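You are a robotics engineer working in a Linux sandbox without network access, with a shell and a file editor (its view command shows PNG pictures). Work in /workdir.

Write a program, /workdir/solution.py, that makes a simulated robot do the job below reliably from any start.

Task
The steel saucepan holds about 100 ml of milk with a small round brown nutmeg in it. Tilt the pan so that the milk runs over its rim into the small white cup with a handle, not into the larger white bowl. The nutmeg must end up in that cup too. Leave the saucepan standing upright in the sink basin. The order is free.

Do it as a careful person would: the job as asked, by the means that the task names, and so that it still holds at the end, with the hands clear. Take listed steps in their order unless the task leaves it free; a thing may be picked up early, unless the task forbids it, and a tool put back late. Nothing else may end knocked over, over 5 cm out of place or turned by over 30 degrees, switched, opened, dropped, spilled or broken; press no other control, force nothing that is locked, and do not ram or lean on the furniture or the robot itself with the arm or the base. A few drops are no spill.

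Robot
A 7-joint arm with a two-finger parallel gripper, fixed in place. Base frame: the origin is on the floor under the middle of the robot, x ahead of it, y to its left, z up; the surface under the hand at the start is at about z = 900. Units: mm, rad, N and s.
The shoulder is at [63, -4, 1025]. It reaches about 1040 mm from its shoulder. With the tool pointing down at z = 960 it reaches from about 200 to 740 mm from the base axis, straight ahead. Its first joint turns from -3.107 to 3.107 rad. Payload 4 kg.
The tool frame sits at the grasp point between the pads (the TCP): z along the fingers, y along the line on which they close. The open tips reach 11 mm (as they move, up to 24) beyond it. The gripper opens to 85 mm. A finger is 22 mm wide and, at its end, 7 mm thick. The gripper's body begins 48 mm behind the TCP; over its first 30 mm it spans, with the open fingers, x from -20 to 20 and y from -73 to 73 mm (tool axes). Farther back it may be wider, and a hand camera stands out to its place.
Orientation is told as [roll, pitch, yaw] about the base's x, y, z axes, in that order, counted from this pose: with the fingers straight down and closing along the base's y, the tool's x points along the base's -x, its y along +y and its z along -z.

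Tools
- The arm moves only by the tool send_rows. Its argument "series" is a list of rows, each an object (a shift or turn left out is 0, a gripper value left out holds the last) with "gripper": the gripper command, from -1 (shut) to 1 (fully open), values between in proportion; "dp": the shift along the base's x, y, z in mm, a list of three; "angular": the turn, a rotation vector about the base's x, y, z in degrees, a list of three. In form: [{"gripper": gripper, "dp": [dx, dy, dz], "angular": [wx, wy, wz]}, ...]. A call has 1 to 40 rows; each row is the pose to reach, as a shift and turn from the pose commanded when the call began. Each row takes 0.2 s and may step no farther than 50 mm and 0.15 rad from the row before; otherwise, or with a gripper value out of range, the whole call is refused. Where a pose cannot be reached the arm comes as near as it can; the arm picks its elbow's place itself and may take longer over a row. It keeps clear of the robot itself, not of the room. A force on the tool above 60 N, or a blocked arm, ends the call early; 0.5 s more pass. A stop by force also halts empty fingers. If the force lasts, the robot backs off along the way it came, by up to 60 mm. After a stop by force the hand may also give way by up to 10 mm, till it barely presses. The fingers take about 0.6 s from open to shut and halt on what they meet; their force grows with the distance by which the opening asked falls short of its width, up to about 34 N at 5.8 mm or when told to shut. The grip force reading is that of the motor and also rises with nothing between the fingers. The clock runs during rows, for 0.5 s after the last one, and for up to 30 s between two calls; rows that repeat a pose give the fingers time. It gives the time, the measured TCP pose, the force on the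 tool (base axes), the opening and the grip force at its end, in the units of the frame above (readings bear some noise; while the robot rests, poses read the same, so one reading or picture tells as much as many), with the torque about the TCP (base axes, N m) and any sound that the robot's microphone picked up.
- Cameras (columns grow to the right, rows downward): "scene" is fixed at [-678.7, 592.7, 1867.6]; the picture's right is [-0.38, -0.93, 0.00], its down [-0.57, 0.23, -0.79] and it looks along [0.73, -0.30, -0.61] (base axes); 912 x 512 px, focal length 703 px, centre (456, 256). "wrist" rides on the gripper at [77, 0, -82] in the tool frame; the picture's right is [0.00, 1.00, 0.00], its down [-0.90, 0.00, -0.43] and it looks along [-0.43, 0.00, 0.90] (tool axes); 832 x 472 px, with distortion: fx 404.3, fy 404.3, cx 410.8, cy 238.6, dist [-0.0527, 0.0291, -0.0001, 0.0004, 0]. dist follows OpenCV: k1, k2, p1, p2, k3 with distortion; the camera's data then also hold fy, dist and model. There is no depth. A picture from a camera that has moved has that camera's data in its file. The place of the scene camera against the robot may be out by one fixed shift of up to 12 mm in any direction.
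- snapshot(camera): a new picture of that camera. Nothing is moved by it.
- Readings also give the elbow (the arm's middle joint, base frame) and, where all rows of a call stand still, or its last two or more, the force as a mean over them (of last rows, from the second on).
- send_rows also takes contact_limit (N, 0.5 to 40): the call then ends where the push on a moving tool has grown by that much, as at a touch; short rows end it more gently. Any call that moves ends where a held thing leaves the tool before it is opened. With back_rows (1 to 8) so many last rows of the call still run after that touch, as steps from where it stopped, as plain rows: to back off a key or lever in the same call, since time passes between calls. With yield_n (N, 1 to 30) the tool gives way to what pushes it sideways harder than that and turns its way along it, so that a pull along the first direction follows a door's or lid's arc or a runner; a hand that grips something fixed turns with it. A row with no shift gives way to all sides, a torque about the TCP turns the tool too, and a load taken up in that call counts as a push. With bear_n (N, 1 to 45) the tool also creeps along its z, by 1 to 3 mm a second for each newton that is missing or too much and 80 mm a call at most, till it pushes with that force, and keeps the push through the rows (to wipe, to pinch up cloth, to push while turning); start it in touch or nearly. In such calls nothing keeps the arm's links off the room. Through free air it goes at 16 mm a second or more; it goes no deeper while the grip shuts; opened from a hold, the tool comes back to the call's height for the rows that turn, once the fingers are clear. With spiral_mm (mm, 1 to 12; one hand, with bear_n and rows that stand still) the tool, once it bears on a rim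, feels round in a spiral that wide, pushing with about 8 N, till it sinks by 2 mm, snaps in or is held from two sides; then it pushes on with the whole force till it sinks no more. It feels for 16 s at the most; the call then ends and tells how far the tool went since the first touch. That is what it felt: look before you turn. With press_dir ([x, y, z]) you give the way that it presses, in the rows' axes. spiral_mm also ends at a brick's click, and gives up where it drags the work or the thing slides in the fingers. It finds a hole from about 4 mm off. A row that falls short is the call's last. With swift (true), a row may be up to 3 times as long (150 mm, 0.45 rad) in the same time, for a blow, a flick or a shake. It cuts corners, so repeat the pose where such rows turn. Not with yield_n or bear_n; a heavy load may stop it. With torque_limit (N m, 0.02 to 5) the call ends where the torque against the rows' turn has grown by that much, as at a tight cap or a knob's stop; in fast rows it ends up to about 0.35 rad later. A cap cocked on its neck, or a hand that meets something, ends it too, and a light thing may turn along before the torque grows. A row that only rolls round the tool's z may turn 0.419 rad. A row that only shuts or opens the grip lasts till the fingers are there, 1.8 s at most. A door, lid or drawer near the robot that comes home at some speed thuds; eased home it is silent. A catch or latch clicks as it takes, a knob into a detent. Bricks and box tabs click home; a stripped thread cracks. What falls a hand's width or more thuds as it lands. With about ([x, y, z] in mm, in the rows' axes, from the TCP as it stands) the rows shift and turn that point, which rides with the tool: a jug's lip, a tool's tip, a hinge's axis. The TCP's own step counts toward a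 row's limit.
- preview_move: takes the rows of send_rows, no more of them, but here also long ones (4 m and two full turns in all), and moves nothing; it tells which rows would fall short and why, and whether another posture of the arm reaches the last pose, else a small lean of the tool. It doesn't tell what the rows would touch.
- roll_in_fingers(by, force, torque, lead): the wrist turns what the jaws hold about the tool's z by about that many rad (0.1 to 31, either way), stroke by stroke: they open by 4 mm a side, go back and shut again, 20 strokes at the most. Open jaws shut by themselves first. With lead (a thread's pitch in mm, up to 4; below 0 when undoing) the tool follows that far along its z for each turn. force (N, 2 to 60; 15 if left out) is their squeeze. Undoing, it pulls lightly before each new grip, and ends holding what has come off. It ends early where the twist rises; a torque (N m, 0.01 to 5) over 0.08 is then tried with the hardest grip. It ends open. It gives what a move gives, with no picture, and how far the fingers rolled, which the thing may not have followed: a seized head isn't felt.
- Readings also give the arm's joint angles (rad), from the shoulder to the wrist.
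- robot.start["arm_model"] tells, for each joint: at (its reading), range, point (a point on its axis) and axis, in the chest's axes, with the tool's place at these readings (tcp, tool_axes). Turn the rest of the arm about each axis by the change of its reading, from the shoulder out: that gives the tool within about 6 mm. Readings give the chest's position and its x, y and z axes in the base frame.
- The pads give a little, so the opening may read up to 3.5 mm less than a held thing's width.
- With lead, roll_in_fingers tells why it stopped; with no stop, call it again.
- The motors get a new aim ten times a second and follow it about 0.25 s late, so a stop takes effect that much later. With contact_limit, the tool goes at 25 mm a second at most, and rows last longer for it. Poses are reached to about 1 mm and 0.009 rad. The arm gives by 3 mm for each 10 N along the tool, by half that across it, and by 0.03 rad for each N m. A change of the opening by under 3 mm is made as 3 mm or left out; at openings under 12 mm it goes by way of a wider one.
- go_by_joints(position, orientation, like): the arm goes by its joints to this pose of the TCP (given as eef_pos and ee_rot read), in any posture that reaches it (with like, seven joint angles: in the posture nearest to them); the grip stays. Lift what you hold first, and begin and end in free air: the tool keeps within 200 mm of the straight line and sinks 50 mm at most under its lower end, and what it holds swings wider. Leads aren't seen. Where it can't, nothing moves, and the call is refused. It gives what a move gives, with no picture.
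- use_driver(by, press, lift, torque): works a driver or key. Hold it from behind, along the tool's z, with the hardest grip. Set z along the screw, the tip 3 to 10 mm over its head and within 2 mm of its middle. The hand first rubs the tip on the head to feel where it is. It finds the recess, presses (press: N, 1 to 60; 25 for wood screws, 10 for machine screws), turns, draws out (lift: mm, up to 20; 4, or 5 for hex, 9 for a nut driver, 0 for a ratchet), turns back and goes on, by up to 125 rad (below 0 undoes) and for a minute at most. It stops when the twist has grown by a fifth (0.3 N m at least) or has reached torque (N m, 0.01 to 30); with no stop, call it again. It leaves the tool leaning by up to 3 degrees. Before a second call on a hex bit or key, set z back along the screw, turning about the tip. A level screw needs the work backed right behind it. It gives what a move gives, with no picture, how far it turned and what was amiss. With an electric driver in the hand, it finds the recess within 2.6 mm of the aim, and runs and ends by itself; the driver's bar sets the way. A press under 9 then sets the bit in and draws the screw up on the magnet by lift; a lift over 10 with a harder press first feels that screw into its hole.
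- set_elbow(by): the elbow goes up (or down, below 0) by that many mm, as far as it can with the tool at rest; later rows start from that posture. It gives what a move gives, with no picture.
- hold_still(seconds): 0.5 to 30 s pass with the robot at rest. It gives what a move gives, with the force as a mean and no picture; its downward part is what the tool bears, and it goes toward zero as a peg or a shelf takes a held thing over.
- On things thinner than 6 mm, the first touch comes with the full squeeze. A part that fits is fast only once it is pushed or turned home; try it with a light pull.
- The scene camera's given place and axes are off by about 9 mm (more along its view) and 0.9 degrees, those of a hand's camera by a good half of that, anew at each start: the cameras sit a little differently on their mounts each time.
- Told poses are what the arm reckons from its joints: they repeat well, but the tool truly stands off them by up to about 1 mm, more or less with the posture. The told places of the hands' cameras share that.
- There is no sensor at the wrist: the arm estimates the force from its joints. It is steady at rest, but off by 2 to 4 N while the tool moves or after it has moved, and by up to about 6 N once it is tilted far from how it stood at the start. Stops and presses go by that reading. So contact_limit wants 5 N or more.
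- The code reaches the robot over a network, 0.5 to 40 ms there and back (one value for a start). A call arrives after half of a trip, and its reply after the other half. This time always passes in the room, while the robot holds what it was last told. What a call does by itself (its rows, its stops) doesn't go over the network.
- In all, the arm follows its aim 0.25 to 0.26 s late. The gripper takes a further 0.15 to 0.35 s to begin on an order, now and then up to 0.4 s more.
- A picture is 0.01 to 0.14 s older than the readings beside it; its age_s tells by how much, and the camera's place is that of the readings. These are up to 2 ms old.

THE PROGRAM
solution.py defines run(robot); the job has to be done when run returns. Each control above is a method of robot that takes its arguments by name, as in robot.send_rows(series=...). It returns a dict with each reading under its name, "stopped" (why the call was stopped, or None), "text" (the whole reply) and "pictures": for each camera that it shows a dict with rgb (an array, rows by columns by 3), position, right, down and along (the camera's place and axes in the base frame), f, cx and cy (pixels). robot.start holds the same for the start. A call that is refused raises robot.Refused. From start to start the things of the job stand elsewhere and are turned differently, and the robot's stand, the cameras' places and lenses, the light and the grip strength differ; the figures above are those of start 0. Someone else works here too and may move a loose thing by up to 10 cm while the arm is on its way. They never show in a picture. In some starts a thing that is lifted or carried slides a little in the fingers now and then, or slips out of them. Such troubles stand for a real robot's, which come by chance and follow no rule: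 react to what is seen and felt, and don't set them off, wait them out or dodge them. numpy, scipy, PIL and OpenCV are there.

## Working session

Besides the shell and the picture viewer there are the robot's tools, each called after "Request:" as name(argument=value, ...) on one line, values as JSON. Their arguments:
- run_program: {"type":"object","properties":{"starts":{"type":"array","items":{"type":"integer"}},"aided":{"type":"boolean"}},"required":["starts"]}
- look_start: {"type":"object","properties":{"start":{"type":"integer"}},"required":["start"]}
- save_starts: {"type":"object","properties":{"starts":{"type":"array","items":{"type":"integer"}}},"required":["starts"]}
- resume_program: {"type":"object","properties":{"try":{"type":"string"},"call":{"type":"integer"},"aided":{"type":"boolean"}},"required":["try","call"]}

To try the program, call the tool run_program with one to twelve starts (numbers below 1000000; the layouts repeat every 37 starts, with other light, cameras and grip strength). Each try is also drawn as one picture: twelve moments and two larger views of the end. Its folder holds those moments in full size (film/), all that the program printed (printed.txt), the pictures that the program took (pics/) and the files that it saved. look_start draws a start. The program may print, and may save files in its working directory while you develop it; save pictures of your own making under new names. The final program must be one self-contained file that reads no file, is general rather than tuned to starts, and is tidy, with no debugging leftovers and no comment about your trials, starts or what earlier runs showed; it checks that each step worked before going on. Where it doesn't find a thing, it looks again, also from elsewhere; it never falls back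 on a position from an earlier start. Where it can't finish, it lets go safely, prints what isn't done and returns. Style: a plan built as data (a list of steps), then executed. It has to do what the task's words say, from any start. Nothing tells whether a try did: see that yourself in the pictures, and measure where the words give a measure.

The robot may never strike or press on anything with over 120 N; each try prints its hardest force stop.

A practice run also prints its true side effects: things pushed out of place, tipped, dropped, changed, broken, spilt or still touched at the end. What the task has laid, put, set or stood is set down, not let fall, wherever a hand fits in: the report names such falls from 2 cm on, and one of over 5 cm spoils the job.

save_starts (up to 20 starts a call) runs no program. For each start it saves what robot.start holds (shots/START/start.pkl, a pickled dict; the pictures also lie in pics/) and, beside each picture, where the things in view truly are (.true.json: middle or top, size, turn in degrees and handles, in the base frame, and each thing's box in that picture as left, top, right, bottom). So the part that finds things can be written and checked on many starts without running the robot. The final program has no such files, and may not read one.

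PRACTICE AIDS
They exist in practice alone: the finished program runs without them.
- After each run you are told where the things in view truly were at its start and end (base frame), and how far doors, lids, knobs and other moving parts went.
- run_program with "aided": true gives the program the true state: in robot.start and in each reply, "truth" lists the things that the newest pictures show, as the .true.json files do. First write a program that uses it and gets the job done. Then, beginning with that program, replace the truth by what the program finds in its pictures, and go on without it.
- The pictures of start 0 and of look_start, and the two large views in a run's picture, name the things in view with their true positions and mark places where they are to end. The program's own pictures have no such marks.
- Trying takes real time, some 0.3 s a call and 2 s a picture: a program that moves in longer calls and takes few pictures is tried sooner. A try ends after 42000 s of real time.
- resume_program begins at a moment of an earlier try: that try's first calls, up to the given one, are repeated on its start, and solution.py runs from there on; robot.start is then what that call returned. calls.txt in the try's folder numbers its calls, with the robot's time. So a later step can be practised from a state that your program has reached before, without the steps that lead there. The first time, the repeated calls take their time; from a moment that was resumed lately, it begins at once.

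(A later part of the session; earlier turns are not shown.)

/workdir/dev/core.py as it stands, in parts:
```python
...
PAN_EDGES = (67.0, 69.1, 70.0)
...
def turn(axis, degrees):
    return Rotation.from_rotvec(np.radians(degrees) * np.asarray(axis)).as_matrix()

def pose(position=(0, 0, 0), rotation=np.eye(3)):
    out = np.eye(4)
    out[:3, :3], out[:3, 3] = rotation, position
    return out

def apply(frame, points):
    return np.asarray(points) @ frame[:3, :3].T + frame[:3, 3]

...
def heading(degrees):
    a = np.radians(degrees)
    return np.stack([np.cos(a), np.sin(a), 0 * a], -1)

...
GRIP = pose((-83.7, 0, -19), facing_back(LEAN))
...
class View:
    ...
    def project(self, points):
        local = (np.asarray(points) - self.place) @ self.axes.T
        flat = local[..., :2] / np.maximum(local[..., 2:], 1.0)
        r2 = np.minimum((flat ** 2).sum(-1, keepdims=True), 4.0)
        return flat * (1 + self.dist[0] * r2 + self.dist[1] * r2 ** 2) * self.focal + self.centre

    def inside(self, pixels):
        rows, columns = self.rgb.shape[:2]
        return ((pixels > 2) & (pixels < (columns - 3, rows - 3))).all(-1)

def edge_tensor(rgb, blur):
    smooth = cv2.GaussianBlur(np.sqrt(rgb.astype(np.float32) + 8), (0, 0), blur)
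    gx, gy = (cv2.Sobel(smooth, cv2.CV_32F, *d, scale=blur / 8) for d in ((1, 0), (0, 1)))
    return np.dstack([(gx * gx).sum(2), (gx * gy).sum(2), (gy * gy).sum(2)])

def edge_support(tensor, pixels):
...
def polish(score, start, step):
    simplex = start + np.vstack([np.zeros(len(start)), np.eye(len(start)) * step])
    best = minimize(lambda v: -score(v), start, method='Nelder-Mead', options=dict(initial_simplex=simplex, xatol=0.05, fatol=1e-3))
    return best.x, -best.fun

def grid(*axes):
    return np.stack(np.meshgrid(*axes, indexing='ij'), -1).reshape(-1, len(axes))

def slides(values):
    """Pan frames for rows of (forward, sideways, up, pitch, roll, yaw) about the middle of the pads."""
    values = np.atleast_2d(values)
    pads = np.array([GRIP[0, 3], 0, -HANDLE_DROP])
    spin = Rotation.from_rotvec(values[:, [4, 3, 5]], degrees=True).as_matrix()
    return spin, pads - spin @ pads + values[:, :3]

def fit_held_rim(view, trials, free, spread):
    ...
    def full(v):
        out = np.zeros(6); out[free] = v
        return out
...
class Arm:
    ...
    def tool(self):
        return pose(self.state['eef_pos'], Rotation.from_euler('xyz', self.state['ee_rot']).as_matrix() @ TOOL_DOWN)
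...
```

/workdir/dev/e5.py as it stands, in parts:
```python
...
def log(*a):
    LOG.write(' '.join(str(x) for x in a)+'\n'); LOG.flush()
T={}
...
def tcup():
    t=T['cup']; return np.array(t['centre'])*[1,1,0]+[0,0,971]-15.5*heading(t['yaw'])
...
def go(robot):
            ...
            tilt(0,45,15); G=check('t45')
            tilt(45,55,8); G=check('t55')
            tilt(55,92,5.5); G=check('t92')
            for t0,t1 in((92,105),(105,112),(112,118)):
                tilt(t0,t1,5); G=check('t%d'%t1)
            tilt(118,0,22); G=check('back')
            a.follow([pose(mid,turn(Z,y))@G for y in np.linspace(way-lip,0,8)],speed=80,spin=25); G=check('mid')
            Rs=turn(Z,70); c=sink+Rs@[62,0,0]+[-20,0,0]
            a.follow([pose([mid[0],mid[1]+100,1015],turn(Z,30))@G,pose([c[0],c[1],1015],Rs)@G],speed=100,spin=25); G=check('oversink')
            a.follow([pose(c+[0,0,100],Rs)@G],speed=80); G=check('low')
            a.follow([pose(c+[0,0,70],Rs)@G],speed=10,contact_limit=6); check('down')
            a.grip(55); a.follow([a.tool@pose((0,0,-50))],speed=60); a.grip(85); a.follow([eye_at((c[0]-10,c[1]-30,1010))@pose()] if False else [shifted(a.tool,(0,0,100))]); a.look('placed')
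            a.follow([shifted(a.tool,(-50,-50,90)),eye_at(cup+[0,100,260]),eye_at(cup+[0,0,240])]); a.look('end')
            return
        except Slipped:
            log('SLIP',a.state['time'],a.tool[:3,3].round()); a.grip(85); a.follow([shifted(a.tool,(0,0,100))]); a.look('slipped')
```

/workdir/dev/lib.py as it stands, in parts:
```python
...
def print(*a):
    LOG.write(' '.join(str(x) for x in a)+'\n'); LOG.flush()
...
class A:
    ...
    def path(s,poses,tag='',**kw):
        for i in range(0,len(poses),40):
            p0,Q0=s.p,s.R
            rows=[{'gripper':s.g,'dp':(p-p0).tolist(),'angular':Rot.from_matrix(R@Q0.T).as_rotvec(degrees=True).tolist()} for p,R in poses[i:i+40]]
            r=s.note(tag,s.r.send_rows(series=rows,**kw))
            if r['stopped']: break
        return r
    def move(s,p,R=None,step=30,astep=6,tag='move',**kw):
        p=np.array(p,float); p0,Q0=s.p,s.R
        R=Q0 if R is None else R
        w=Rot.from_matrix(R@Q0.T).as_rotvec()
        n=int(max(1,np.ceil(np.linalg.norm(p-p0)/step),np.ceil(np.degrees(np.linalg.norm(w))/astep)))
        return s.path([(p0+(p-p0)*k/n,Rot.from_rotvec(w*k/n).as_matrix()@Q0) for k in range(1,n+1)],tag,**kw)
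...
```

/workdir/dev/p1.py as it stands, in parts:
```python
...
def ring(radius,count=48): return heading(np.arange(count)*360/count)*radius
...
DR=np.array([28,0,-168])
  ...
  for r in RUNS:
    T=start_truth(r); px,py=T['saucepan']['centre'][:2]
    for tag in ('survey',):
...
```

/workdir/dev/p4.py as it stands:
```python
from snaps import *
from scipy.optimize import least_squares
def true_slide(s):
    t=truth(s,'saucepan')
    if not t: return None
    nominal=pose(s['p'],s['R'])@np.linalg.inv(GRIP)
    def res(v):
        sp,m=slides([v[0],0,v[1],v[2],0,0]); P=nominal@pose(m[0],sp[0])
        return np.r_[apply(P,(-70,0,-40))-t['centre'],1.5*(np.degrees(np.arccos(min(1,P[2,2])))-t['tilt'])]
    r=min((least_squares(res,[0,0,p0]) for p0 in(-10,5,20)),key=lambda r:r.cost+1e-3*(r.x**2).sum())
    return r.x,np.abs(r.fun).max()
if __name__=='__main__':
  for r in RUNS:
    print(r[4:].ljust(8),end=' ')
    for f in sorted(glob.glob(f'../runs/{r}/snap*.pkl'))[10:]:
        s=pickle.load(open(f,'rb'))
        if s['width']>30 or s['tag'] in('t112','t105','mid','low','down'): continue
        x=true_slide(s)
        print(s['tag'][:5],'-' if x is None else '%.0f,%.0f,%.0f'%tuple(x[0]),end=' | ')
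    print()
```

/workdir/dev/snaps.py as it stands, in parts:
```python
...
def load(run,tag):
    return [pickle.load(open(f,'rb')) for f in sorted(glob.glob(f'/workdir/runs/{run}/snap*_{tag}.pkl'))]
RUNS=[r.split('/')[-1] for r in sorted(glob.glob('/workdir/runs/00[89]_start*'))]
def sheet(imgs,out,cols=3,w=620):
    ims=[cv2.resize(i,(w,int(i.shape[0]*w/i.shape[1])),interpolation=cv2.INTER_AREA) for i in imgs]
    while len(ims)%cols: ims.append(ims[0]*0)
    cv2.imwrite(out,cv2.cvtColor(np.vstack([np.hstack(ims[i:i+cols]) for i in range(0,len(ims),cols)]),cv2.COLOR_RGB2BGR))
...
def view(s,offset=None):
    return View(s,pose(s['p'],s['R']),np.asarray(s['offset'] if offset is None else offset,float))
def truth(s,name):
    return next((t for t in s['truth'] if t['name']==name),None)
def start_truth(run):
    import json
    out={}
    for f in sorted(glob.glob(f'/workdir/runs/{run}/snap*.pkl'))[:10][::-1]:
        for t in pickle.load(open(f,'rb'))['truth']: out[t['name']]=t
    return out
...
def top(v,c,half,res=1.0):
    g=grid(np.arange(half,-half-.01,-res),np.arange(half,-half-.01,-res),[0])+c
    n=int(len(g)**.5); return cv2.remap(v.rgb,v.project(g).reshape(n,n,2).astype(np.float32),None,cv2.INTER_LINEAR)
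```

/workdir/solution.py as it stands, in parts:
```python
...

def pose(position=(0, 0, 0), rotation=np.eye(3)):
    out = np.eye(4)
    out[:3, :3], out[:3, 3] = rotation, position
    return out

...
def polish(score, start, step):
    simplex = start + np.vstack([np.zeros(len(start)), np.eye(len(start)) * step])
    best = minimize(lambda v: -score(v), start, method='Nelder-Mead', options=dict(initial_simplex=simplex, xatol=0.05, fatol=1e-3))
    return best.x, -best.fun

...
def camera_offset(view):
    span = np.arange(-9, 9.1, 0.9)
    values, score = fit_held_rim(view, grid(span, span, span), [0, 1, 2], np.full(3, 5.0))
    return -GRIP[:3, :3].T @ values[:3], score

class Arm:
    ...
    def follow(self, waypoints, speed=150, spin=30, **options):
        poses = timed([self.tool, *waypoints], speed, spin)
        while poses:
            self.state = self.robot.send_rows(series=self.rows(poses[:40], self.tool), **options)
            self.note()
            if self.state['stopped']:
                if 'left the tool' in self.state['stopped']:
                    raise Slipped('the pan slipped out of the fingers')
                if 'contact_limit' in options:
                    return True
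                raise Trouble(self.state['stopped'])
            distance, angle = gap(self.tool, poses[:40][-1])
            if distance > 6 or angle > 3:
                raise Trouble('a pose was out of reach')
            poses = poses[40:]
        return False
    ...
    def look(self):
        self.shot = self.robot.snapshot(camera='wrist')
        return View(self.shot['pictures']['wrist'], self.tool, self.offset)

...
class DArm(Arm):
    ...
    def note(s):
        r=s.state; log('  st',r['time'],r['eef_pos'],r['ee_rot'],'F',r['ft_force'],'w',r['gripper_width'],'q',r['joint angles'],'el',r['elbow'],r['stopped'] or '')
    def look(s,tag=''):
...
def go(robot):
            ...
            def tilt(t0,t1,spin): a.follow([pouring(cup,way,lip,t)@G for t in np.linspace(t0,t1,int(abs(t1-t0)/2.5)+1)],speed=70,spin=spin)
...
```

```bash
cd /workdir/dev && cat > p5.py <<'E'
from p4 import *
import os
def cal(r):
    v=view(load(r,'shut')[0],np.zeros(3)); span=np.arange(-14,14.1,1.0)
    val,sc=fit_held_rim(v,grid(span,span,span),[0,1,2],np.full(3,6.0))
    return -GRIP[:3,:3].T@val[:3],sc
if not os.path.exists('/tmp/cal.pkl'):
    C={r:cal(r) for r in RUNS}; pickle.dump(C,open('/tmp/cal.pkl','wb'))
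C=pickle.load(open('/tmp/cal.pkl','rb'))
if __name__=='__main__':
    for r in RUNS: print(r,C[r][0].round(1),round(C[r][1],2),load(r,'up')[0]['offset'].round(1))
    radii=np.arange(60,72,.5); arc=heading(np.linspace(70,290,111))
    for tag in('shut','start','t55','t92','back','oversink'):
        prof=[]
        for r in ['008_start3','009_start16','009_start19','009_start29']:
            v=view(load(r,tag)[0],C[r][0]); P=v.tool@np.linalg.inv(GRIP); t=edge_tensor(v.rgb,1.5)
            prof.append(edge_support(t,v.project(apply(P,arc*radii[:,None,None]-77*Z))).mean(1))
        print(tag.ljust(9),' '.join('%2.0f'%(100*x) for x in np.mean(prof,0)))
    print(' '*9,' '.join('%2.0f'%x for x in radii))
    sheet([load(r,t)[-1]['rgb'] for r in ['009_start4','009_start8','009_start26'] for t in ('t45','t55','t92')],'m.png')
E
python3 p5.py
```

```text
008_start0 [-0.5  1.1 -1.9] 0.72 [ 2.1  1.1 -1. ]
008_start3 [0.3 1.6 4.1] 0.67 [2.9 1.6 5.1]
009_start1 [ 0.8 -3.   2.3] 0.68 [ 0.8 -3.   2.3]
009_start16 [ 1.5 -2.3 -3.3] 0.73 [ 1.5 -2.3 -3.3]
009_start19 [-6.8 -0.4  4.4] 0.7 [-6.8 -0.4  4.4]
009_start26 [-8.7  0.7 12.9] 0.73 [-7.5 -0.2 11.3]
009_start27 [-1.3  0.4 -0.5] 0.73 [-1.3  0.4 -0.5]
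009_start29 [-3.3  2.7 11.1] 0.58 [-3.2  2.7 11.1]
009_start34 [ 0.9  1.8 -2.6] 0.71 [ 0.8  1.8 -2.6]
009_start4 [-2.4 -5.5  2.4] 0.73 [-2.5 -5.5  2.4]
009_start6 [ 0.2 -8.5 -7.3] 0.62 [ 0.2 -8.5 -7.3]
009_start8 [ 2.8 -2.6 -0.4] 0.71 [ 2.7 -2.6 -0.4]
shut      13 16 19 21 24 27 29 30 31 33 37 41 40 37 35 34 32 29 24 19 15 12 10  8
start     14 17 18 19 21 21 22 23 25 28 28 32 34 37 39 37 36 32 27 21 17 13 10  9
t55       25 27 29 31 33 34 34 33 32 30 26 24 22 20 17 15 12 10  9  8  8  9  9  8
t92       22 23 26 31 35 39 39 40 39 35 30 26 22 17 15 14 13 12 12 11 11 12 13 13
back      28 29 30 31 31 31 29 28 25 24 23 21 18 15 12  9  7  5  5  6  6  5  5  5
oversink  34 35 35 33 34 35 37 37 35 33 31 28 24 20 16 11  8  6  6  5  5  5  5  5
          60 60 61 62 62 62 63 64 64 64 65 66 66 66 67 68 68 68 69 70 70 70 71 72
```

View /workdir/dev/m.png

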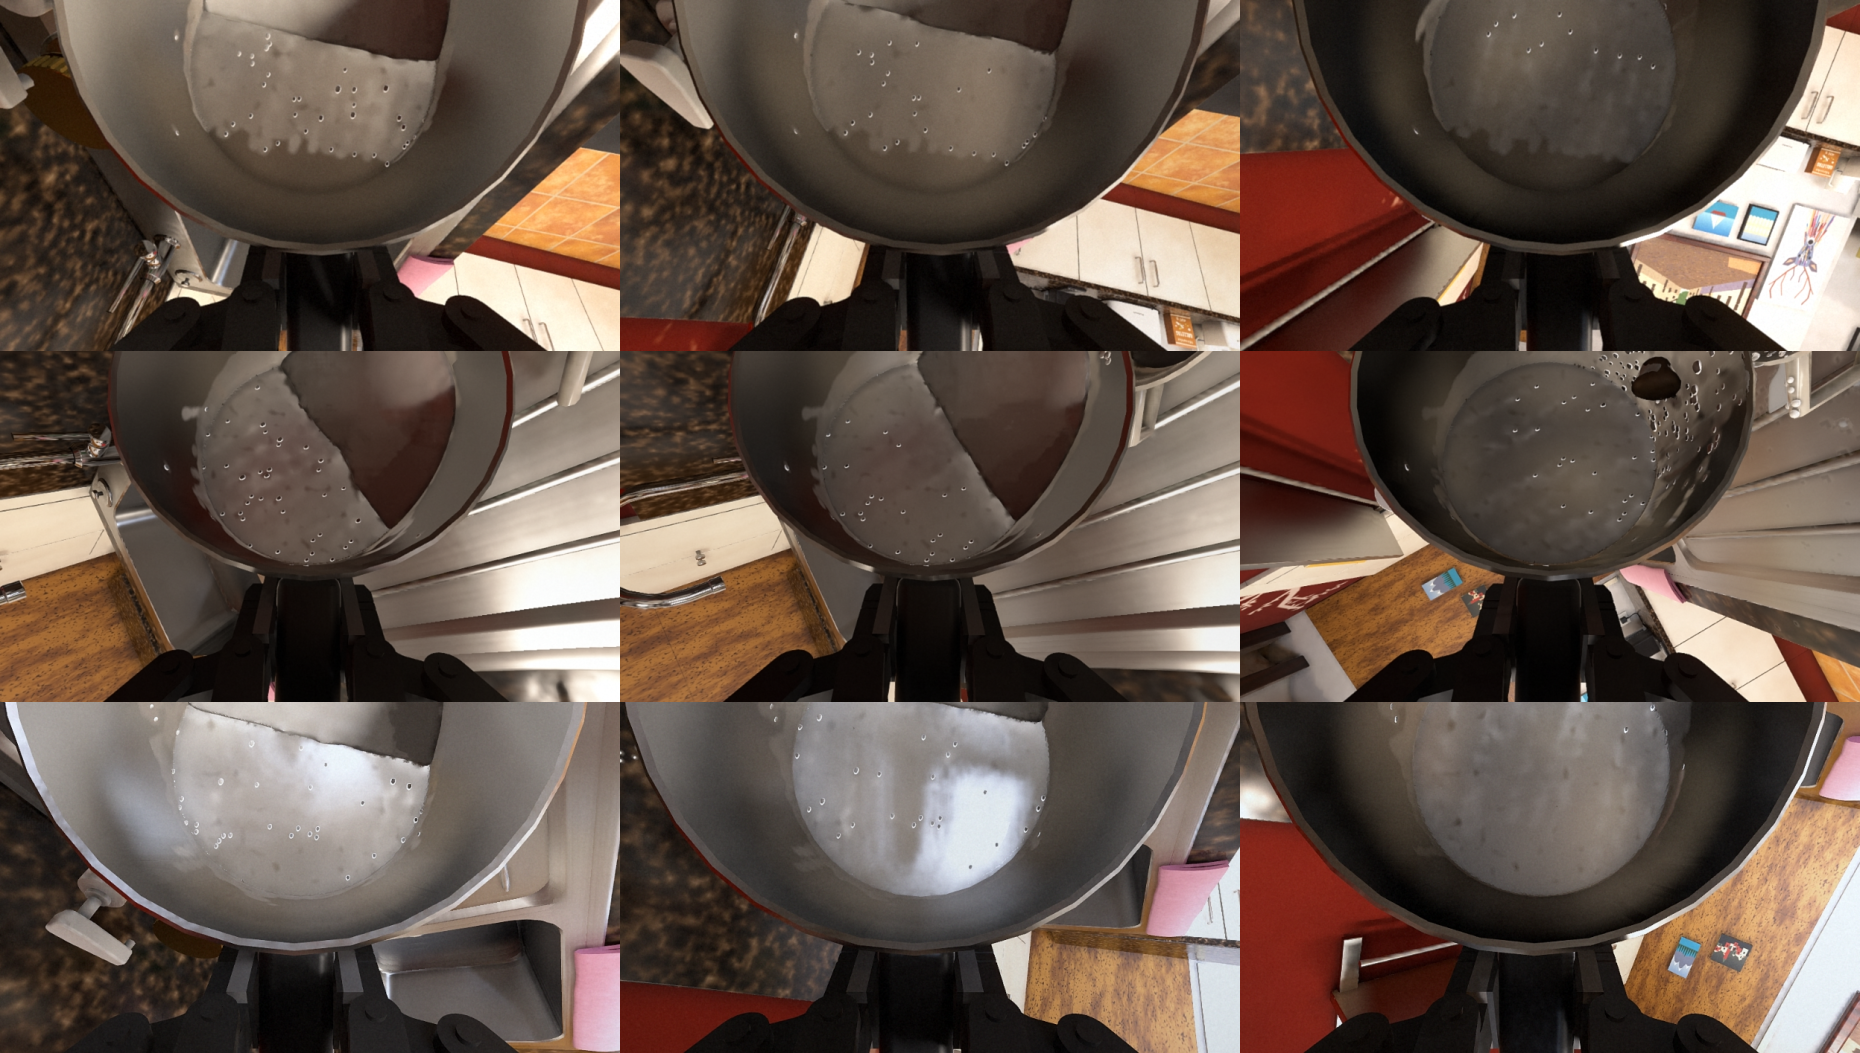

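```bash
cd /workdir/dev && nproc && cat > p6.py <<'E'
from p5 import *
ang=np.linspace(70,290,111)
def poly(N,ph):
    if not N: return heading(ang)
    a=(ang-ph)%(360/N)-180/N
    return heading(ang)*(np.cos(np.pi/N)/np.cos(np.radians(a)))[:,None]
if __name__=='__main__':
  S=[(r,view(load(r,t)[0],C[r][0])) for r in['009_start16','009_start19','009_start4'] for t in('shut','t55','t92')]
  S=[(v,edge_tensor(v.rgb,1.0)) for r,v in S]
  for N,ph in [(0,0)]+[(N,p*180/N) for N in(20,24,28,32,36,40) for p in(0,1)]:
    A=poly(N,ph); sc=[]
    for v,t in S:
        P=v.tool@np.linalg.inv(GRIP)
        def f(x):
            px=v.project(apply(P,A*(np.array(PAN_EDGES)+x[3])[:,None,None]+x[:3])); seen=v.inside(px)
            return (edge_support(t,px)*seen).sum()/seen.sum()
        sc.append(polish(f,np.zeros(4),.3)[1])
    print(N,round(ph,1),np.round(np.mean(sc),3))
E
python3 p6.py
```

```text
2
0 0 0.704
20 0.0 0.619
20 9.0 0.623
24 0.0 0.644
24 7.5 0.696
28 0.0 0.664
28 6.4 0.659
32 0.0 0.713
32 5.6 0.676
36 0.0 0.694
36 5.0 0.693
40 0.0 0.694
40 4.5 0.675
```

```bash
cd /workdir/dev && cat > p7.py <<'E'
from p5 import *
import time,sys
ARC=heading(np.linspace(60,300,97))
def held(v,prev,wb,wp):
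    nominal=v.tool@np.linalg.inv(GRIP)
    def support(values,tensor,curves,weights,every=1):
        spin,middle=slides(values); total=0
        for c,w in zip(curves,weights):
            px=v.project(apply(nominal,c[::every]@spin.transpose(0,2,1)+middle[:,None])); seen=v.inside(px)
            total=total+w*(edge_support(tensor,px)*seen).sum(-1)/np.maximum(seen.sum(-1),56/every)
        return total
    coarse,fine=edge_tensor(v.rgb,2.0),edge_tensor(v.rgb,1.0)
    bottom=[ARC*63-77*Z]
    spread=np.array([5,.5,4,10,.7,1.0])
    prior=lambda x: wp*np.log1p((((x-prev)/spread)**2).sum(-1))+0.002*((x/spread)[...,[1,4,5]]**2).sum(-1)
    trials=grid(np.arange(-8,16.1,1),[0],np.arange(-16,8.1,1.5),np.arange(-12,32.1,2),[0],[0])
    rough=support(trials,coarse,[ARC*67,ARC*69.5]+bottom,[.5,.5,wb],2)-prior(trials)
    res=[]
    for _ in range(5):
        st=trials[rough.argmax()]; rough[np.abs(trials-st).max(1)<3]=-1
        res.append(polish(lambda x:support(x,fine,[ARC*r for r in PAN_EDGES],[1/3]*3)[0]+support(x,coarse,bottom,[wb])[0]-prior(x),st,.6))
    x,sc=max(res,key=lambda r:r[1])
    return x,support(x,fine,[ARC*r for r in PAN_EDGES],[1/3]*3)[0]
def lip(x):
    sp,m=slides(x); return sp[0]@heading(-30)*70+m[0]
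if __name__=='__main__':
  for wb,wp in eval(sys.argv[1]):
    E=[];bad=[];t0=time.time()
    for r in RUNS:
        prev=np.zeros(6)
        for tag in('up','start','t45','t55','t92','t118','back','oversink'):
            s=load(r,tag)
            if not s: continue
            s=s[0]; prev,sc=held(view(s,C[r][0]),prev,wb,wp); t=true_slide(s)
            if t is None: continue
            e=lip(prev)-lip([t[0][0],0,t[0][1],t[0][2],0,0]); E.append(np.r_[e,sc])
            if np.linalg.norm(e)>6: bad.append((r[4:],tag,e.round().tolist(),round(sc,2)))
    E=np.array(E); print(wb,wp,'mean',E.mean(0).round(2),'sd',E.std(0).round(2),'minsc',np.sort(E[:,3])[:4].round(2),round((time.time()-t0)/len(E),2),'s'); print('   ',bad)
E
(OMP_NUM_THREADS=1 python3 p7.py "[(0,0.005),(0.3,0.005)]" > /tmp/a.txt &  OMP_NUM_THREADS=1 python3 p7.py "[(0.6,0.005),(0.3,0.02)]" > /tmp/b.txt; wait); cat /tmp/a.txt /tmp/b.txt
```

```text
0 0.005 mean [ 0.44  0.44 -0.95  0.71] sd [2.23 1.78 7.63 0.06] minsc [0.49 0.57 0.58 0.58] 0.48 s
    [('start0', 'back', [7.0, -2.0, -15.0], np.float64(0.78)), ('start1', 'start', [5.0, 1.0, -8.0], np.float64(0.74)), ('start1', 'oversink', [4.0, 3.0, -33.0], np.float64(0.78)), ('start16', 'oversink', [-6.0, 1.0, 7.0], np.float64(0.66)), ('start26', 't45', [2.0, 5.0, 4.0], np.float64(0.76)), ('start26', 't55', [-5.0, 5.0, 20.0], np.float64(0.49)), ('start26', 'oversink', [4.0, 2.0, -14.0], np.float64(0.8)), ('start27', 't118', [-4.0, 1.0, 7.0], np.float64(0.62)), ('start34', 'oversink', [2.0, 3.0, -23.0], np.float64(0.74)), ('start4', 't45', [-1.0, 2.0, 8.0], np.float64(0.65)), ('start6', 'oversink', [2.0, -2.0, -11.0], np.float64(0.78)), ('start8', 'start', [12.0, -1.0, -47.0], np.float64(0.61)), ('start8', 'oversink', [0.0, 3.0, -10.0], np.float64(0.79))]
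0.3 0.005 mean [ 0.67  0.43 -1.73  0.72] sd [2.   1.86 7.41 0.05] minsc [0.57 0.58 0.59 0.59] 0.48 s
    [('start0', 'back', [6.0, -1.0, -12.0], np.float64(0.78)), ('start0', 'oversink', [1.0, 1.0, -6.0], np.float64(0.81)), ('start1', 'start', [6.0, 1.0, -12.0], np.float64(0.74)), ('start1', 'oversink', [5.0, 2.0, -32.0], np.float64(0.79)), ('start16', 't118', [-1.0, 1.0, 6.0], np.float64(0.74)), ('start26', 'oversink', [3.0, 2.0, -10.0], np.float64(0.81)), ('start34', 'oversink', [2.0, 3.0, -23.0], np.float64(0.76)), ('start4', 't55', [-1.0, 1.0, 8.0], np.float64(0.65)), ('start6', 'oversink', [2.0, -2.0, -12.0], np.float64(0.78)), ('start8', 'start', [12.0, -1.0, -50.0], np.float64(0.59)), ('start8', 'oversink', [-0.0, 3.0, -10.0], np.float64(0.79))]
0.6 0.005 mean [ 0.89  0.32 -2.24  0.71] sd [1.87 1.81 7.2  0.06] minsc [0.53 0.56 0.59 0.59] 0.51 s
    [('start0', 'start', [3.0, -1.0, -6.0], np.float64(0.71)), ('start0', 'back', [6.0, -2.0, -13.0], np.float64(0.74)), ('start0', 'oversink', [2.0, 2.0, -6.0], np.float64(0.81)), ('start1', 'start', [6.0, 1.0, -13.0], np.float64(0.73)), ('start1', 'oversink', [5.0, 2.0, -32.0], np.float64(0.77)), ('start26', 't118', [-1.0, 4.0, 8.0], np.float64(0.76)), ('start26', 'oversink', [3.0, 2.0, -12.0], np.float64(0.81)), ('start34', 'oversink', [3.0, 3.0, -19.0], np.float64(0.7)), ('start6', 'oversink', [2.0, -2.0, -13.0], np.float64(0.77)), ('start8', 'start', [12.0, -1.0, -50.0], np.float64(0.59)), ('start8', 'oversink', [-1.0, 2.0, -11.0], np.float64(0.79))]
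0.3 0.02 mean [ 0.82  0.42 -2.12  0.72] sd [1.94 1.87 7.35 0.05] minsc [0.59 0.59 0.6  0.61] 0.49 s
    [('start0', 'back', [6.0, -1.0, -12.0], np.float64(0.78)), ('start0', 'oversink', [2.0, 2.0, -7.0], np.float64(0.82)), ('start1', 'start', [5.0, 2.0, -12.0], np.float64(0.74)), ('start1', 'oversink', [5.0, 3.0, -32.0], np.float64(0.78)), ('start26', 'oversink', [3.0, 3.0, -8.0], np.float64(0.8)), ('start34', 'oversink', [1.0, 3.0, -27.0], np.float64(0.77)), ('start6', 'oversink', [2.0, -2.0, -13.0], np.float64(0.78)), ('start8', 'start', [12.0, -1.0, -50.0], np.float64(0.59)), ('start8', 'oversink', [-0.0, 2.0, -10.0], np.float64(0.79))]
```

```bash
cd /workdir/dev && cat > p8.py <<'E'
from p5 import *
from p1 import ring,support,rounded,DR
def settle(views,curves,guess,reach):
    trials=guess+grid(*[np.arange(-r,r+.1,s) for r,s in zip(reach,(1.5,1.5,3))])
    co=[edge_tensor(v.rgb,1.8) for v in views]; fi=[edge_tensor(v.rgb,1.0) for v in views]
    st=trials[sum(support(v,t,curves,trials) for v,t in zip(views,co)).argmax()]
    free=np.array(reach)>0
    x,sc=polish(lambda d:np.mean([support(v,t,curves,(st+d*free)[None])[0] for v,t in zip(views,fi)]),np.zeros(3),1.0)
    return st+x*free,sc
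def colour(v,pts):
    px=v.project(pts).astype(np.float32); return cv2.remap(v.rgb,px.reshape(-1,px.shape[-2],2),None,cv2.INTER_LINEAR).reshape(*px.shape[:-1],3).astype(float)
def handle(v,c):
    yaws=np.arange(-180,180,.5); along=np.arange(-80,-200,-4.)[:,None]*heading(yaws)[:,None]; side=heading(yaws+90)[:,None]
    t=edge_tensor(v.rgb,1.2); mid=c+along-7*Z
    e=np.min([edge_support(t,v.project(mid+s*side)).mean(1) for s in(-11,11)],0)
    g=lambda s:colour(v,mid+s*side).mean(-1)+10
    dark=np.log(np.minimum(g(-17),g(17))/g(0)).clip(-1,1).mean(1)
    s=e+0.5*dark; i=s.argmax(); return yaws[i],e[i],dark[i],s[np.abs(yaws-yaws[i])>12].max()
for r in RUNS:
    T=start_truth(r); px,py=T['saucepan']['centre'][:2]; c=np.array([px+70,py,980.])
    v=view(load(r,'pan')[0],C[r][0]); line=r[4:].ljust(8)
    for edges in((67,70),):
        p,sc=settle([v],[ring(e,72) for e in edges],c,(12,12,15)); line+=' pan %s %.2f'%((p-c).round(1),sc)
    line+=' h %5.1f %.2f %.2f r%.2f'%handle(v,p)+' wide %5.1f %.2f %.2f r%.2f'%handle(view(load(r,'survey')[0],C[r][0]),c)
    for tag in('scan','lookcup'):
        v=view(load(r,tag)[-1],C[r][0]); p,sc=settle([v],[ring(e) for e in(32.5,35.3)],tcup(T),(30,30,0)); line+=' %s %s %.2f'%(tag,(p-tcup(T))[:2].round(1),sc)
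    print(line)
sheet([top(view(load(r,'end')[0],C[r][0]),tcup(start_truth(r)),75,.5) for r in RUNS if load(r,'end')]+[top(view(load(r,'cup')[0],C[r][0]),tcup(start_truth(r)),75,.5) for r in RUNS[:7]],'m.png',6,250)
E
python3 p8.py
```

```text
start0   pan [ 0.1 -0.4 -1.5] 0.67 h   0.0 0.71 0.22 r0.30 wide   2.0 0.50 -0.16 r0.30 scan [ 0.1 -1.1] 0.75 lookcup [-0.7 -0.5] 0.72
start3   pan [-0.4  0.6  0.6] 0.63 h   0.0 0.68 0.13 r0.26 wide   0.0 0.67 0.35 r0.26 scan [2.4 1.6] 0.71 lookcup [0.1 0.2] 0.66
start1   pan [-0.4  1.2 -1.6] 0.63 h   0.5 0.67 0.36 r0.28 wide   0.5 0.50 0.17 r0.28 scan [-1.5 -1.8] 0.75 lookcup [0.9 0. ] 0.73
start16  pan [ 1.3  0.8 -0.2] 0.64 h   0.0 0.71 0.29 r0.26 wide   1.0 0.64 -0.08 r0.29 scan [-0.3  1.2] 0.77 lookcup [-2.   1.5] 0.69
start19  pan [-1.3 -0.6 -0.8] 0.64 h   0.0 0.74 0.31 r0.28 wide   1.5 0.54 0.03 r0.31 scan [-2.1 -0.5] 0.78 lookcup [-2.6 -0.8] 0.69
start26  pan [-0.7  0.6  0.3] 0.66 h  -0.5 0.76 0.20 r0.31 wide   0.5 0.64 0.12 r0.35 scan [2.7 1.5] 0.75 lookcup [-0.   1.7] 0.74
start27  pan [-1.5 -1.  -0.2] 0.68 h   0.5 0.74 0.35 r0.31 wide   1.5 0.62 0.15 r0.26 scan [-2.7 -1.2] 0.78 lookcup [-1.7 -0.5] 0.69
start29  pan [-1.1 -0.5 -0.5] 0.64 h  -0.5 0.64 0.34 r0.36 wide   0.0 0.48 0.16 r0.28 scan [0.7 2.5] 0.73 lookcup [-3.   0.8] 0.66
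start34  pan [-1.6 -1.4 -0.1] 0.64 h   0.0 0.71 0.22 r0.29 wide   2.5 0.44 -0.14 r0.30 scan [ 0.4 -0.2] 0.74 lookcup [ 0.4 -0.1] 0.71
start4   pan [-0.8 -0.   0.5] 0.66 h   0.0 0.76 0.31 r0.30 wide   0.0 0.73 0.27 r0.28 scan [-0.2  3.5] 0.78 lookcup [-0.4 -0.2] 0.72
start6   pan [-0.4 -1.1  0.6] 0.63 h   1.0 0.65 0.29 r0.29 wide   2.5 0.62 0.39 r0.31 scan [ 3.  -2.8] 0.72 lookcup [ 3.5 -1.8] 0.68
start8   pan [-1.  -1.1  0.6] 0.64 h  -1.0 0.67 0.23 r0.26 wide   0.0 0.67 0.41 r0.29 scan [0.5 3.7] 0.75 lookcup [-5.3  1.5] 0.68
```

View /workdir/dev/m.png

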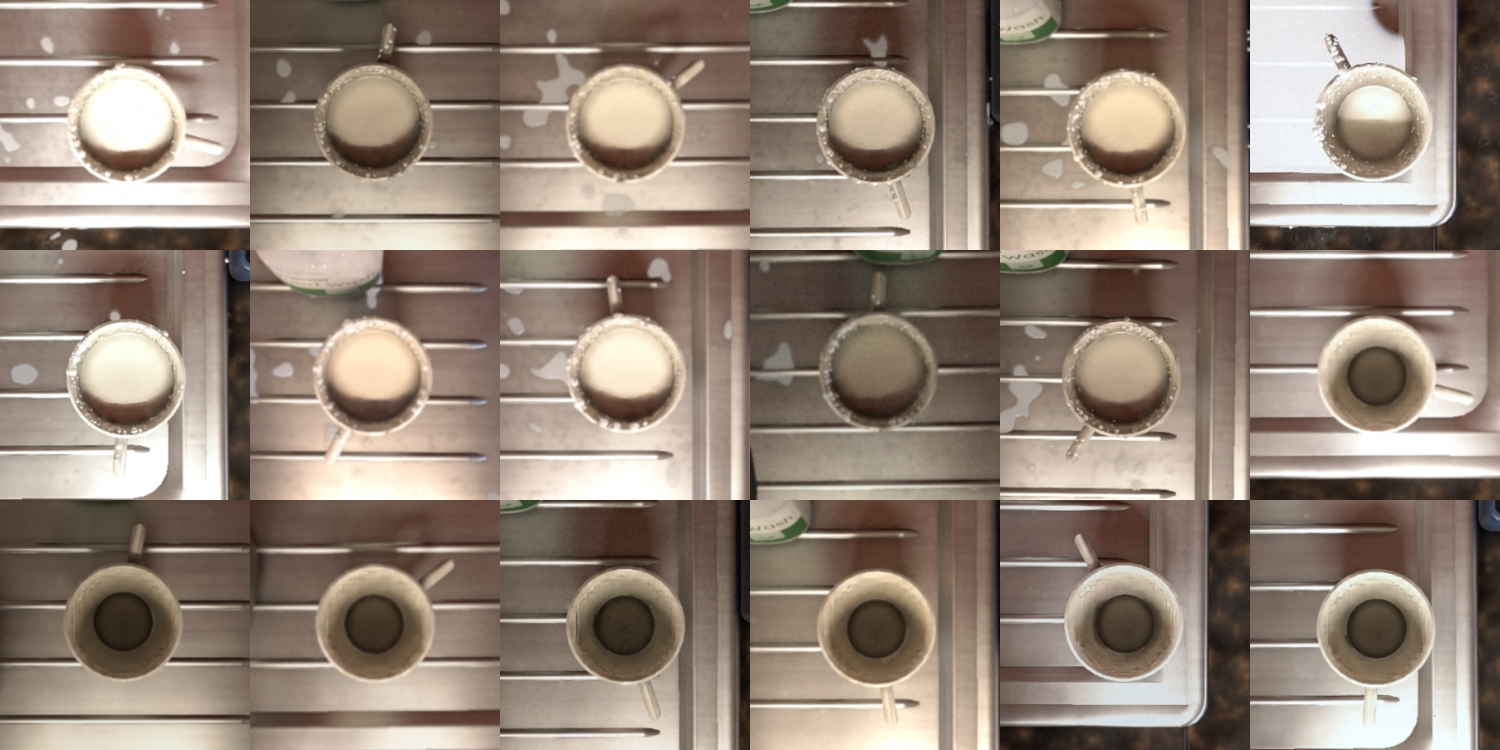

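```bash
cd /workdir/dev && cat > p9.py <<'E'
from p5 import *
from p1 import ring
def colour(v,pts):
    px=v.project(pts).astype(np.float32); return cv2.remap(cv2.GaussianBlur(v.rgb,(0,0),1.5),px.reshape(-1,px.shape[-2],2),None,cv2.INTER_LINEAR).reshape(*px.shape[:-1],3).astype(float)
def nut(v,P,skip=None):
    spots=grid(np.arange(-58,59,1.5),np.arange(-58,59,1.5),[-69.]); spots=spots[np.linalg.norm(spots[:,:2],axis=1)<58]
    if skip is not None: spots=spots[np.linalg.norm((apply(P,spots)-skip)[:,:2],axis=1)>55]
    spots=spots[v.inside(v.project(apply(P,spots[:,None]+ring(14,8)))).all(1)]
    a,b=[np.log(colour(v,apply(P,spots[:,None]+ring(r,16)))+12) for r in(5,13)]
    d=(b-a)[...,2]
    s=np.quantile(d,0.25,axis=1); i=s.argmax(); return s[i],spots[i,:2].round()
def tp(s):
    t=truth(s,'saucepan'); R=turn(Z,t['yaw']+180); return pose(np.array(t['centre'])+R@[70,0,40],R)
for r in RUNS:
    line=r[4:].ljust(8); T=start_truth(r); px,py=T['saucepan']['centre'][:2]
    for tag in('pan','pre','shut','up','t118','back','mid','oversink','placed'):
        s=load(r,tag)
        if not s or not truth(s[0],'saucepan'): continue
        s=s[0]; v=view(s,C[r][0]); P=tp(s) if tag!='t118' else v.tool@np.linalg.inv(GRIP)
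        line+=' %s %.2f'%(tag,nut(v,P,np.array([px+168,py+360,732]) if tag=='placed' else None)[0])
    c=tcup(T)
    for tag in('cup','end'):
        s=load(r,tag)
        if s:
            v=view(s[0],C[r][0]); line+=' %s %.2f'%(tag,np.median(colour(v,c+ring(8)[None]-30*Z))/np.median(colour(v,c+ring(33.5)[None])))
    print(line)
E
python3 p9.py
```

```text
start0   pan 0.78 pre 1.02 shut 0.94 up 0.99 t118 0.17 back 0.12 mid 0.09 oversink 0.05 placed 0.10 cup 0.36 end 1.12
start3   pan 0.76 pre 0.65 shut 0.79 up 0.72 t118 0.08 back 0.09 mid 0.09 oversink 0.07 placed 0.07 cup 0.28 end 1.04
start1   pan 0.77 pre 0.93 shut 0.74 up 0.69 t118 0.13 back 0.15 mid 0.10 oversink 0.13 placed 0.13 cup 0.29 end 1.15
start16  pan 0.76 pre 1.01 shut 0.96 up 0.88 t118 0.19 back 0.09 mid 0.09 oversink 0.06 placed 0.06 cup 0.33 end 1.30
start19  pan 0.72 pre 0.94 shut 0.92 up 0.91 t118 0.08 back 0.26 mid 0.11 oversink 0.06 placed 0.13 cup 0.42 end 1.51
start26  pan 0.77 pre 1.12 shut 1.00 up 0.88 t118 0.10 back 0.11 mid 0.08 oversink 0.06 placed 0.08 cup 0.30 end 0.64
start27  pan 0.75 pre 0.87 shut 0.84 up 0.91 t118 0.16 back 0.17 mid 0.13 oversink 0.06 placed 0.14 cup 0.44 end 1.46
start29  pan 0.66 pre 0.92 shut 0.93 up 0.95 t118 0.13 back 0.07 mid 0.07 oversink 0.10 placed 0.09 cup 0.35 end 1.27
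start34  pan 0.75 pre 1.04 shut 0.94 up 0.84 t118 0.33 back 0.17 mid 0.12 oversink 0.16 placed 0.13 cup 0.30 end 1.15
start4   pan 0.75 pre 0.71 shut 0.82 up 0.90 cup 0.29
start6   pan 0.71 pre 0.88 shut 0.78 up 0.80 t118 0.13 back 0.16 mid 0.11 oversink 0.08 placed 0.13 cup 0.24 end 0.89
start8   pan 0.74 pre 0.89 shut 0.76 up 0.92 t118 0.13 back 0.27 mid 0.16 oversink 0.09 placed 0.07 cup 0.38 end 1.36
```

```bash
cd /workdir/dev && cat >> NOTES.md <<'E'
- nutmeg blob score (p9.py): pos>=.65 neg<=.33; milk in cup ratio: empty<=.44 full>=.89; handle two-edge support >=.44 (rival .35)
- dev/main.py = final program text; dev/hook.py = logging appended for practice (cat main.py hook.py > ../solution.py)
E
cat > main.py <<'E'
"""Pour the milk and the nutmeg from the saucepan into the cup, then stand the pan in the sink.

Things are found by matching their outlines to the edges in the hand camera's pictures. The pan is
held at the root of its handle, with the fingertips against its wall. Its rim is watched while it is
held, so that the lip stays over the cup even if the pan slides in the fingers.

Lengths are in mm and angles in degrees. The pan's frame lies at the middle of its rim, with x
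pointing away from the handle and z up.
"""
from collections import namedtuple

import cv2
import numpy as np
from scipy.optimize import minimize
from scipy.spatial import cKDTree
from scipy.spatial.transform import Rotation

X, Y, Z = np.eye(3)

# The things.
COUNTER = 900.0
PAN_RADIUS, PAN_HEIGHT = 70.0, 80.0
HANDLE_END, HANDLE_WIDTH, HANDLE_DROP = 210.0, 22.0, 12.0
CUP_RADIUS, CUP_HEIGHT, CUP_REACH = 35.3, 71.0, 66.0
SINK_SIZE, SINK_DEPTH = (376.0, 436.0), 168.0
DRAIN = np.array([28.0, 0.0, -SINK_DEPTH])

# The robot.
SHOULDER = np.array([60.0, 0.0, 1025.0])
UPPER_ARM, FOREARM, HAND = 421.0, 314.0, 310.0
TOOL_DOWN = np.diag([-1.0, 1.0, -1.0])
CAMERA, CAMERA_SLANT = np.array([77.0, 0.0, -82.0]), 25.5
READY_POSTURE = [-0.2, 0.0, 0.0, 1.6, 0.0, 1.3, 0.0]
FULLY_OPEN = 85.0

# The way of working.
SURVEY_HEIGHT = COUNTER + 430
STATIONS = [(400, 70), (340, -90), (420, 290), (520, -60), (520, 160), (400, -250)]
CARRY_HEIGHT = COUNTER + PAN_HEIGHT + 42
CUP_DISTANCE = PAN_RADIUS + CUP_REACH + 12
AIMING_TILT, FULL_TILT = 55.0, 122.0
CLEARANCE = 30.0
SETBACKS = 5

# Blur in pixels for searching and for measuring, and the least match that counts as seen.
ROUGH, SHARP = 1.8, 1.0
SEEN = 0.45


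class Trouble(Exception):
    """A step did not work."""


def require(condition, complaint):
    if not condition:
        raise Trouble(complaint)


# ---------------------------------------------------------------------------------------- geometry

def turn(axis, degrees):
    return Rotation.from_rotvec(np.radians(degrees) * np.asarray(axis)).as_matrix()


def pose(position=(0, 0, 0), rotation=np.eye(3)):
    frame = np.eye(4)
    frame[:3, :3], frame[:3, 3] = rotation, position
    return frame


def upright(position, yaw):
    return pose(position, turn(Z, yaw))


def at_height(frame, height):
    return pose((*frame[:2, 3], height), frame[:3, :3])


def apply(frame, points):
    return np.asarray(points) @ frame[:3, :3].T + frame[:3, 3]


def heading(degrees):
    angle = np.radians(degrees)
    return np.stack([np.cos(angle), np.sin(angle), np.zeros_like(angle)], -1)


def bearing(vector):
    return np.degrees(np.arctan2(vector[1], vector[0]))


def tilt_of(frame):
    return np.degrees(np.arccos(np.clip(frame[2, 2], -1, 1)))


def apart(points, place):
    """Distance on the level."""
    return np.linalg.norm((np.asarray(points) - place)[..., :2], axis=-1)


def grid(*axes):
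    return np.stack(np.meshgrid(*axes, indexing='ij'), -1).reshape(-1, len(axes)).astype(float)


def around(reach, step):
    return np.arange(-(reach // step), reach // step + 1) * step


def ring(radius, count=64):
    return heading(np.arange(count) * 360 / count) * radius


def gap(a, b):
    """Distance and angle between two poses."""
    spin = Rotation.from_matrix(b[:3, :3] @ a[:3, :3].T)
    return np.linalg.norm(b[:3, 3] - a[:3, 3]), np.degrees(spin.magnitude())


def blend(a, b, share):
    spin = Rotation.from_matrix(b[:3, :3] @ a[:3, :3].T).as_rotvec()
    return pose(a[:3, 3] + share * (b[:3, 3] - a[:3, 3]),
                Rotation.from_rotvec(share * spin).as_matrix() @ a[:3, :3])


def timed(waypoints, speed, spin):
    """Poses 0.2 s apart along the waypoints, easing in and out; speed and spin are per second."""
    legs = [max(d / speed, a / spin, 1e-6) for d, a in map(gap, waypoints, waypoints[1:])]
    marks = np.r_[0, np.cumsum(legs)]
    count = int(np.ceil(marks[-1] / 0.2)) + 2
    pace = np.minimum(np.minimum(np.arange(1, count + 1), np.arange(count, 0, -1)), 3)
    places = np.interp(np.cumsum(pace) / pace.sum() * marks[-1], marks, np.arange(len(marks)))
    starts = np.minimum(places.astype(int), len(legs) - 1)
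    return [blend(waypoints[i], waypoints[i + 1], s - i) for i, s in zip(starts, places)]


def leaning(degrees):
    """Tool orientation with the camera in front and the fingertips leaning forward."""
    return turn(Y, -degrees) @ turn(Z, 180) @ TOOL_DOWN


def eye_at(place, ahead=0.0):
    """Tool pose that puts the camera at a place, looking down or by some degrees ahead."""
    rotation = leaning(CAMERA_SLANT + ahead)
    return pose(np.asarray(place) - rotation @ CAMERA, rotation)


# Tool poses in the pan's frame: holding it, and looking at it.
GRIP = pose((-83.7, 0, -19), leaning(20))
HOVER = eye_at((-40, 0, 250), ahead=5)


def slid_pans(slides):
    """Rotations and places of a pan slid by (forward, sideways, up, pitch, roll, yaw) in the pads."""
    pads = np.array([GRIP[0, 3], 0, -HANDLE_DROP])
    rotations = Rotation.from_rotvec(slides[..., [4, 3, 5]], degrees=True).as_matrix()
    return rotations, pads - rotations @ pads + slides[..., :3]


def pouring(cup, way, lip, tilt):
    """Pan pose at a tilt. It pours toward the bearing `way`, over its rim at its own bearing `lip`."""
    behind = np.interp(tilt, (0, 30, 45, AIMING_TILT, 85, 95), (CUP_DISTANCE - PAN_RADIUS, 62, 38, 4, 4, 14))
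    above = np.interp(tilt, (0, 45, 55, 60, 65, 70, 80, 90), (34, 34, 38, 32, 25, 19, 11, 8))
    rotation = turn(np.cross(Z, heading(way)), tilt) @ turn(Z, way - lip)
    return pose(cup - behind * heading(way) + above * Z - rotation @ heading(lip) * PAN_RADIUS, rotation)


def pouring_path(cup, way, lip, first, last, step=2.5):
    return [pouring(cup, way, lip, tilt) for tilt in np.linspace(first, last, int(abs(last - first) / step) + 1)]


# ------------------------------------------------------------------------------------------ vision

def basin_edge():
    rays = ring(1.0)
    rounded = (np.abs(2 * rays[:, :2] / SINK_SIZE) ** 14).sum(1) ** (-1 / 14)
    return rays * rounded[:, None]


# Outlines, each a set of curves about the middle of the thing's rim.
PAN_RIM = np.array([ring(PAN_RADIUS - 3), ring(PAN_RADIUS)])
CUP_RIM = np.array([ring(CUP_RADIUS - 2.8), ring(CUP_RADIUS)])
BASIN = np.array([basin_edge(), ring(32) + DRAIN, ring(44) + DRAIN])
NEAR_ARC = heading(np.linspace(60, 300, 97))
HELD_RIM = np.array([NEAR_ARC * (PAN_RADIUS - inset) for inset in (3, 0.9, 0)])
HELD_FLOOR = np.array([NEAR_ARC * (PAN_RADIUS - 7) - (PAN_HEIGHT - 3) * Z])


def sample(image, pixels):
    """Image values at pixel places given as (..., n, 2)."""
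    rows = pixels.reshape(-1, *pixels.shape[-2:]).astype(np.float32)
    return cv2.remap(image, rows, None, cv2.INTER_LINEAR).reshape(*pixels.shape[:-1], *image.shape[2:])


class View:
    """A picture of the hand camera; `offset` is the error of the camera's mount in tool axes."""

    def __init__(self, picture, tool, offset):
        self.rgb, self.tool = picture['rgb'], tool
        self.axes = np.array([picture['right'], picture['down'], picture['along']], float)
        self.place = np.asarray(picture['position'], float) + tool[:3, :3] @ offset
        self.focal = np.array([picture['f'], picture.get('fy', picture['f'])])
        self.centre = np.array([picture['cx'], picture['cy']])
        self.dist = np.asarray(picture.get('dist', np.zeros(5)), float)
        self.tone = np.sqrt(self.rgb.astype(np.float32) + 8)
        self.edges = {blur: self.edge_tensor(blur) for blur in (ROUGH, SHARP)}

    def edge_tensor(self, blur):
        smooth = cv2.GaussianBlur(self.tone, (0, 0), blur)
        gx, gy = (cv2.Sobel(smooth, cv2.CV_32F, *order, scale=blur / 8) for order in ((1, 0), (0, 1)))
        return np.dstack([(gx * gx).sum(2), (gx * gy).sum(2), (gy * gy).sum(2)])

    def project(self, points):
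        local = (np.asarray(points) - self.place) @ self.axes.T
        flat = local[..., :2] / np.maximum(local[..., 2:], 1.0)
        r2 = np.minimum((flat ** 2).sum(-1, keepdims=True), 4.0)
        return flat * (1 + self.dist[0] * r2 + self.dist[1] * r2 ** 2) * self.focal + self.centre

    def rays(self):
        """Directions through every second pixel, as an image."""
        rows, columns = (np.arange(0, n, 2) for n in self.rgb.shape[:2])
        pixels = grid(rows, columns)[:, None, ::-1]
        flat = cv2.undistortPoints((pixels - self.centre) / self.focal, np.eye(3), self.dist)[:, 0]
        return (np.c_[flat, np.ones(len(flat))] @ self.axes).reshape(len(rows), len(columns), 3)

    def shows(self, pixels):
        rows, columns = self.rgb.shape[:2]
        return ((pixels > 2) & (pixels < (columns - 3, rows - 3))).all(-1)

    def colours(self, points):
        return sample(cv2.GaussianBlur(self.rgb, (0, 0), 1.5), self.project(points)) + 12.0

    def match(self, outlines, blur):
        """How well outlines (..., curves, points, 3) run along edges of the picture, from 0 to 1."""
        pixels = self.project(outlines)
        tangent = np.gradient(pixels, axis=-2)
        tx, ty = np.moveaxis(tangent / (np.linalg.norm(tangent, axis=-1, keepdims=True) + 1e-9), -1, 0)
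        xx, xy, yy = np.moveaxis(sample(self.edges[blur], pixels), -1, 0)
        along = np.maximum(xx * tx * tx + 2 * xy * tx * ty + yy * ty * ty, 0)
        contrast = np.maximum(np.sqrt(np.maximum(xx + yy - along, 0)) - np.sqrt(along), 0)
        shown = self.shows(pixels)
        support = (shown * contrast / (contrast + 0.25)).mean(-1) / np.maximum(shown.mean(-1), 0.6)
        return support.mean(-1)


def best_fits(score, trials, count, spacing):
    """Search the trials roughly, then polish the best few; gives their values, best first.

    score(values, blur) rates rows of values. What all the trials agree on is left as it is.
    """
    rough = np.concatenate([score(part, ROUGH) for part in np.array_split(trials, len(trials) // 2000 + 1)])
    free = np.eye(trials.shape[1])[np.ptp(trials, axis=0) > 0]
    options = dict(initial_simplex=np.vstack([np.zeros(len(free)), 0.8 * np.eye(len(free))]),
                   xatol=0.05, fatol=1e-3)
    fits = []
    for _ in range(count):
        start = trials[rough.argmax()]
        rough[np.abs(trials - start).max(1) < spacing] = -1
        fit = minimize(lambda shift: -score((start + shift @ free)[None], SHARP)[0], np.zeros(len(free)),
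                       method='Nelder-Mead', options=options)
        fits.append((fit.fun, start + fit.x @ free))
    return [values for _, values in sorted(fits, key=lambda fit: fit[0])]


def fit_outline(views, outline, trials, count=1):
    """Places among the trials where the outline fits all the views, best first."""
    def score(places, blur):
        curves = outline[:, ::2] if blur == ROUGH else outline
        return np.mean([view.match(places[:, None, None] + curves, blur) for view in views], 0)
    return best_fits(score, trials, count, spacing=25)


def locate(views, outline, guess, reach, rise=0):
    """The outline's place near a guess, or None unless every view shows it there."""
    step = 1.5 if reach < 20 else 2.0
    place, = fit_outline(views, outline, guess + grid(around(reach, step), around(reach, step), around(rise, 3)))
    return place if min(view.match(place + outline, SHARP) for view in views) > SEEN else None


def sightings(views, outline, height):
    """Places at about this height where every view shows the outline."""
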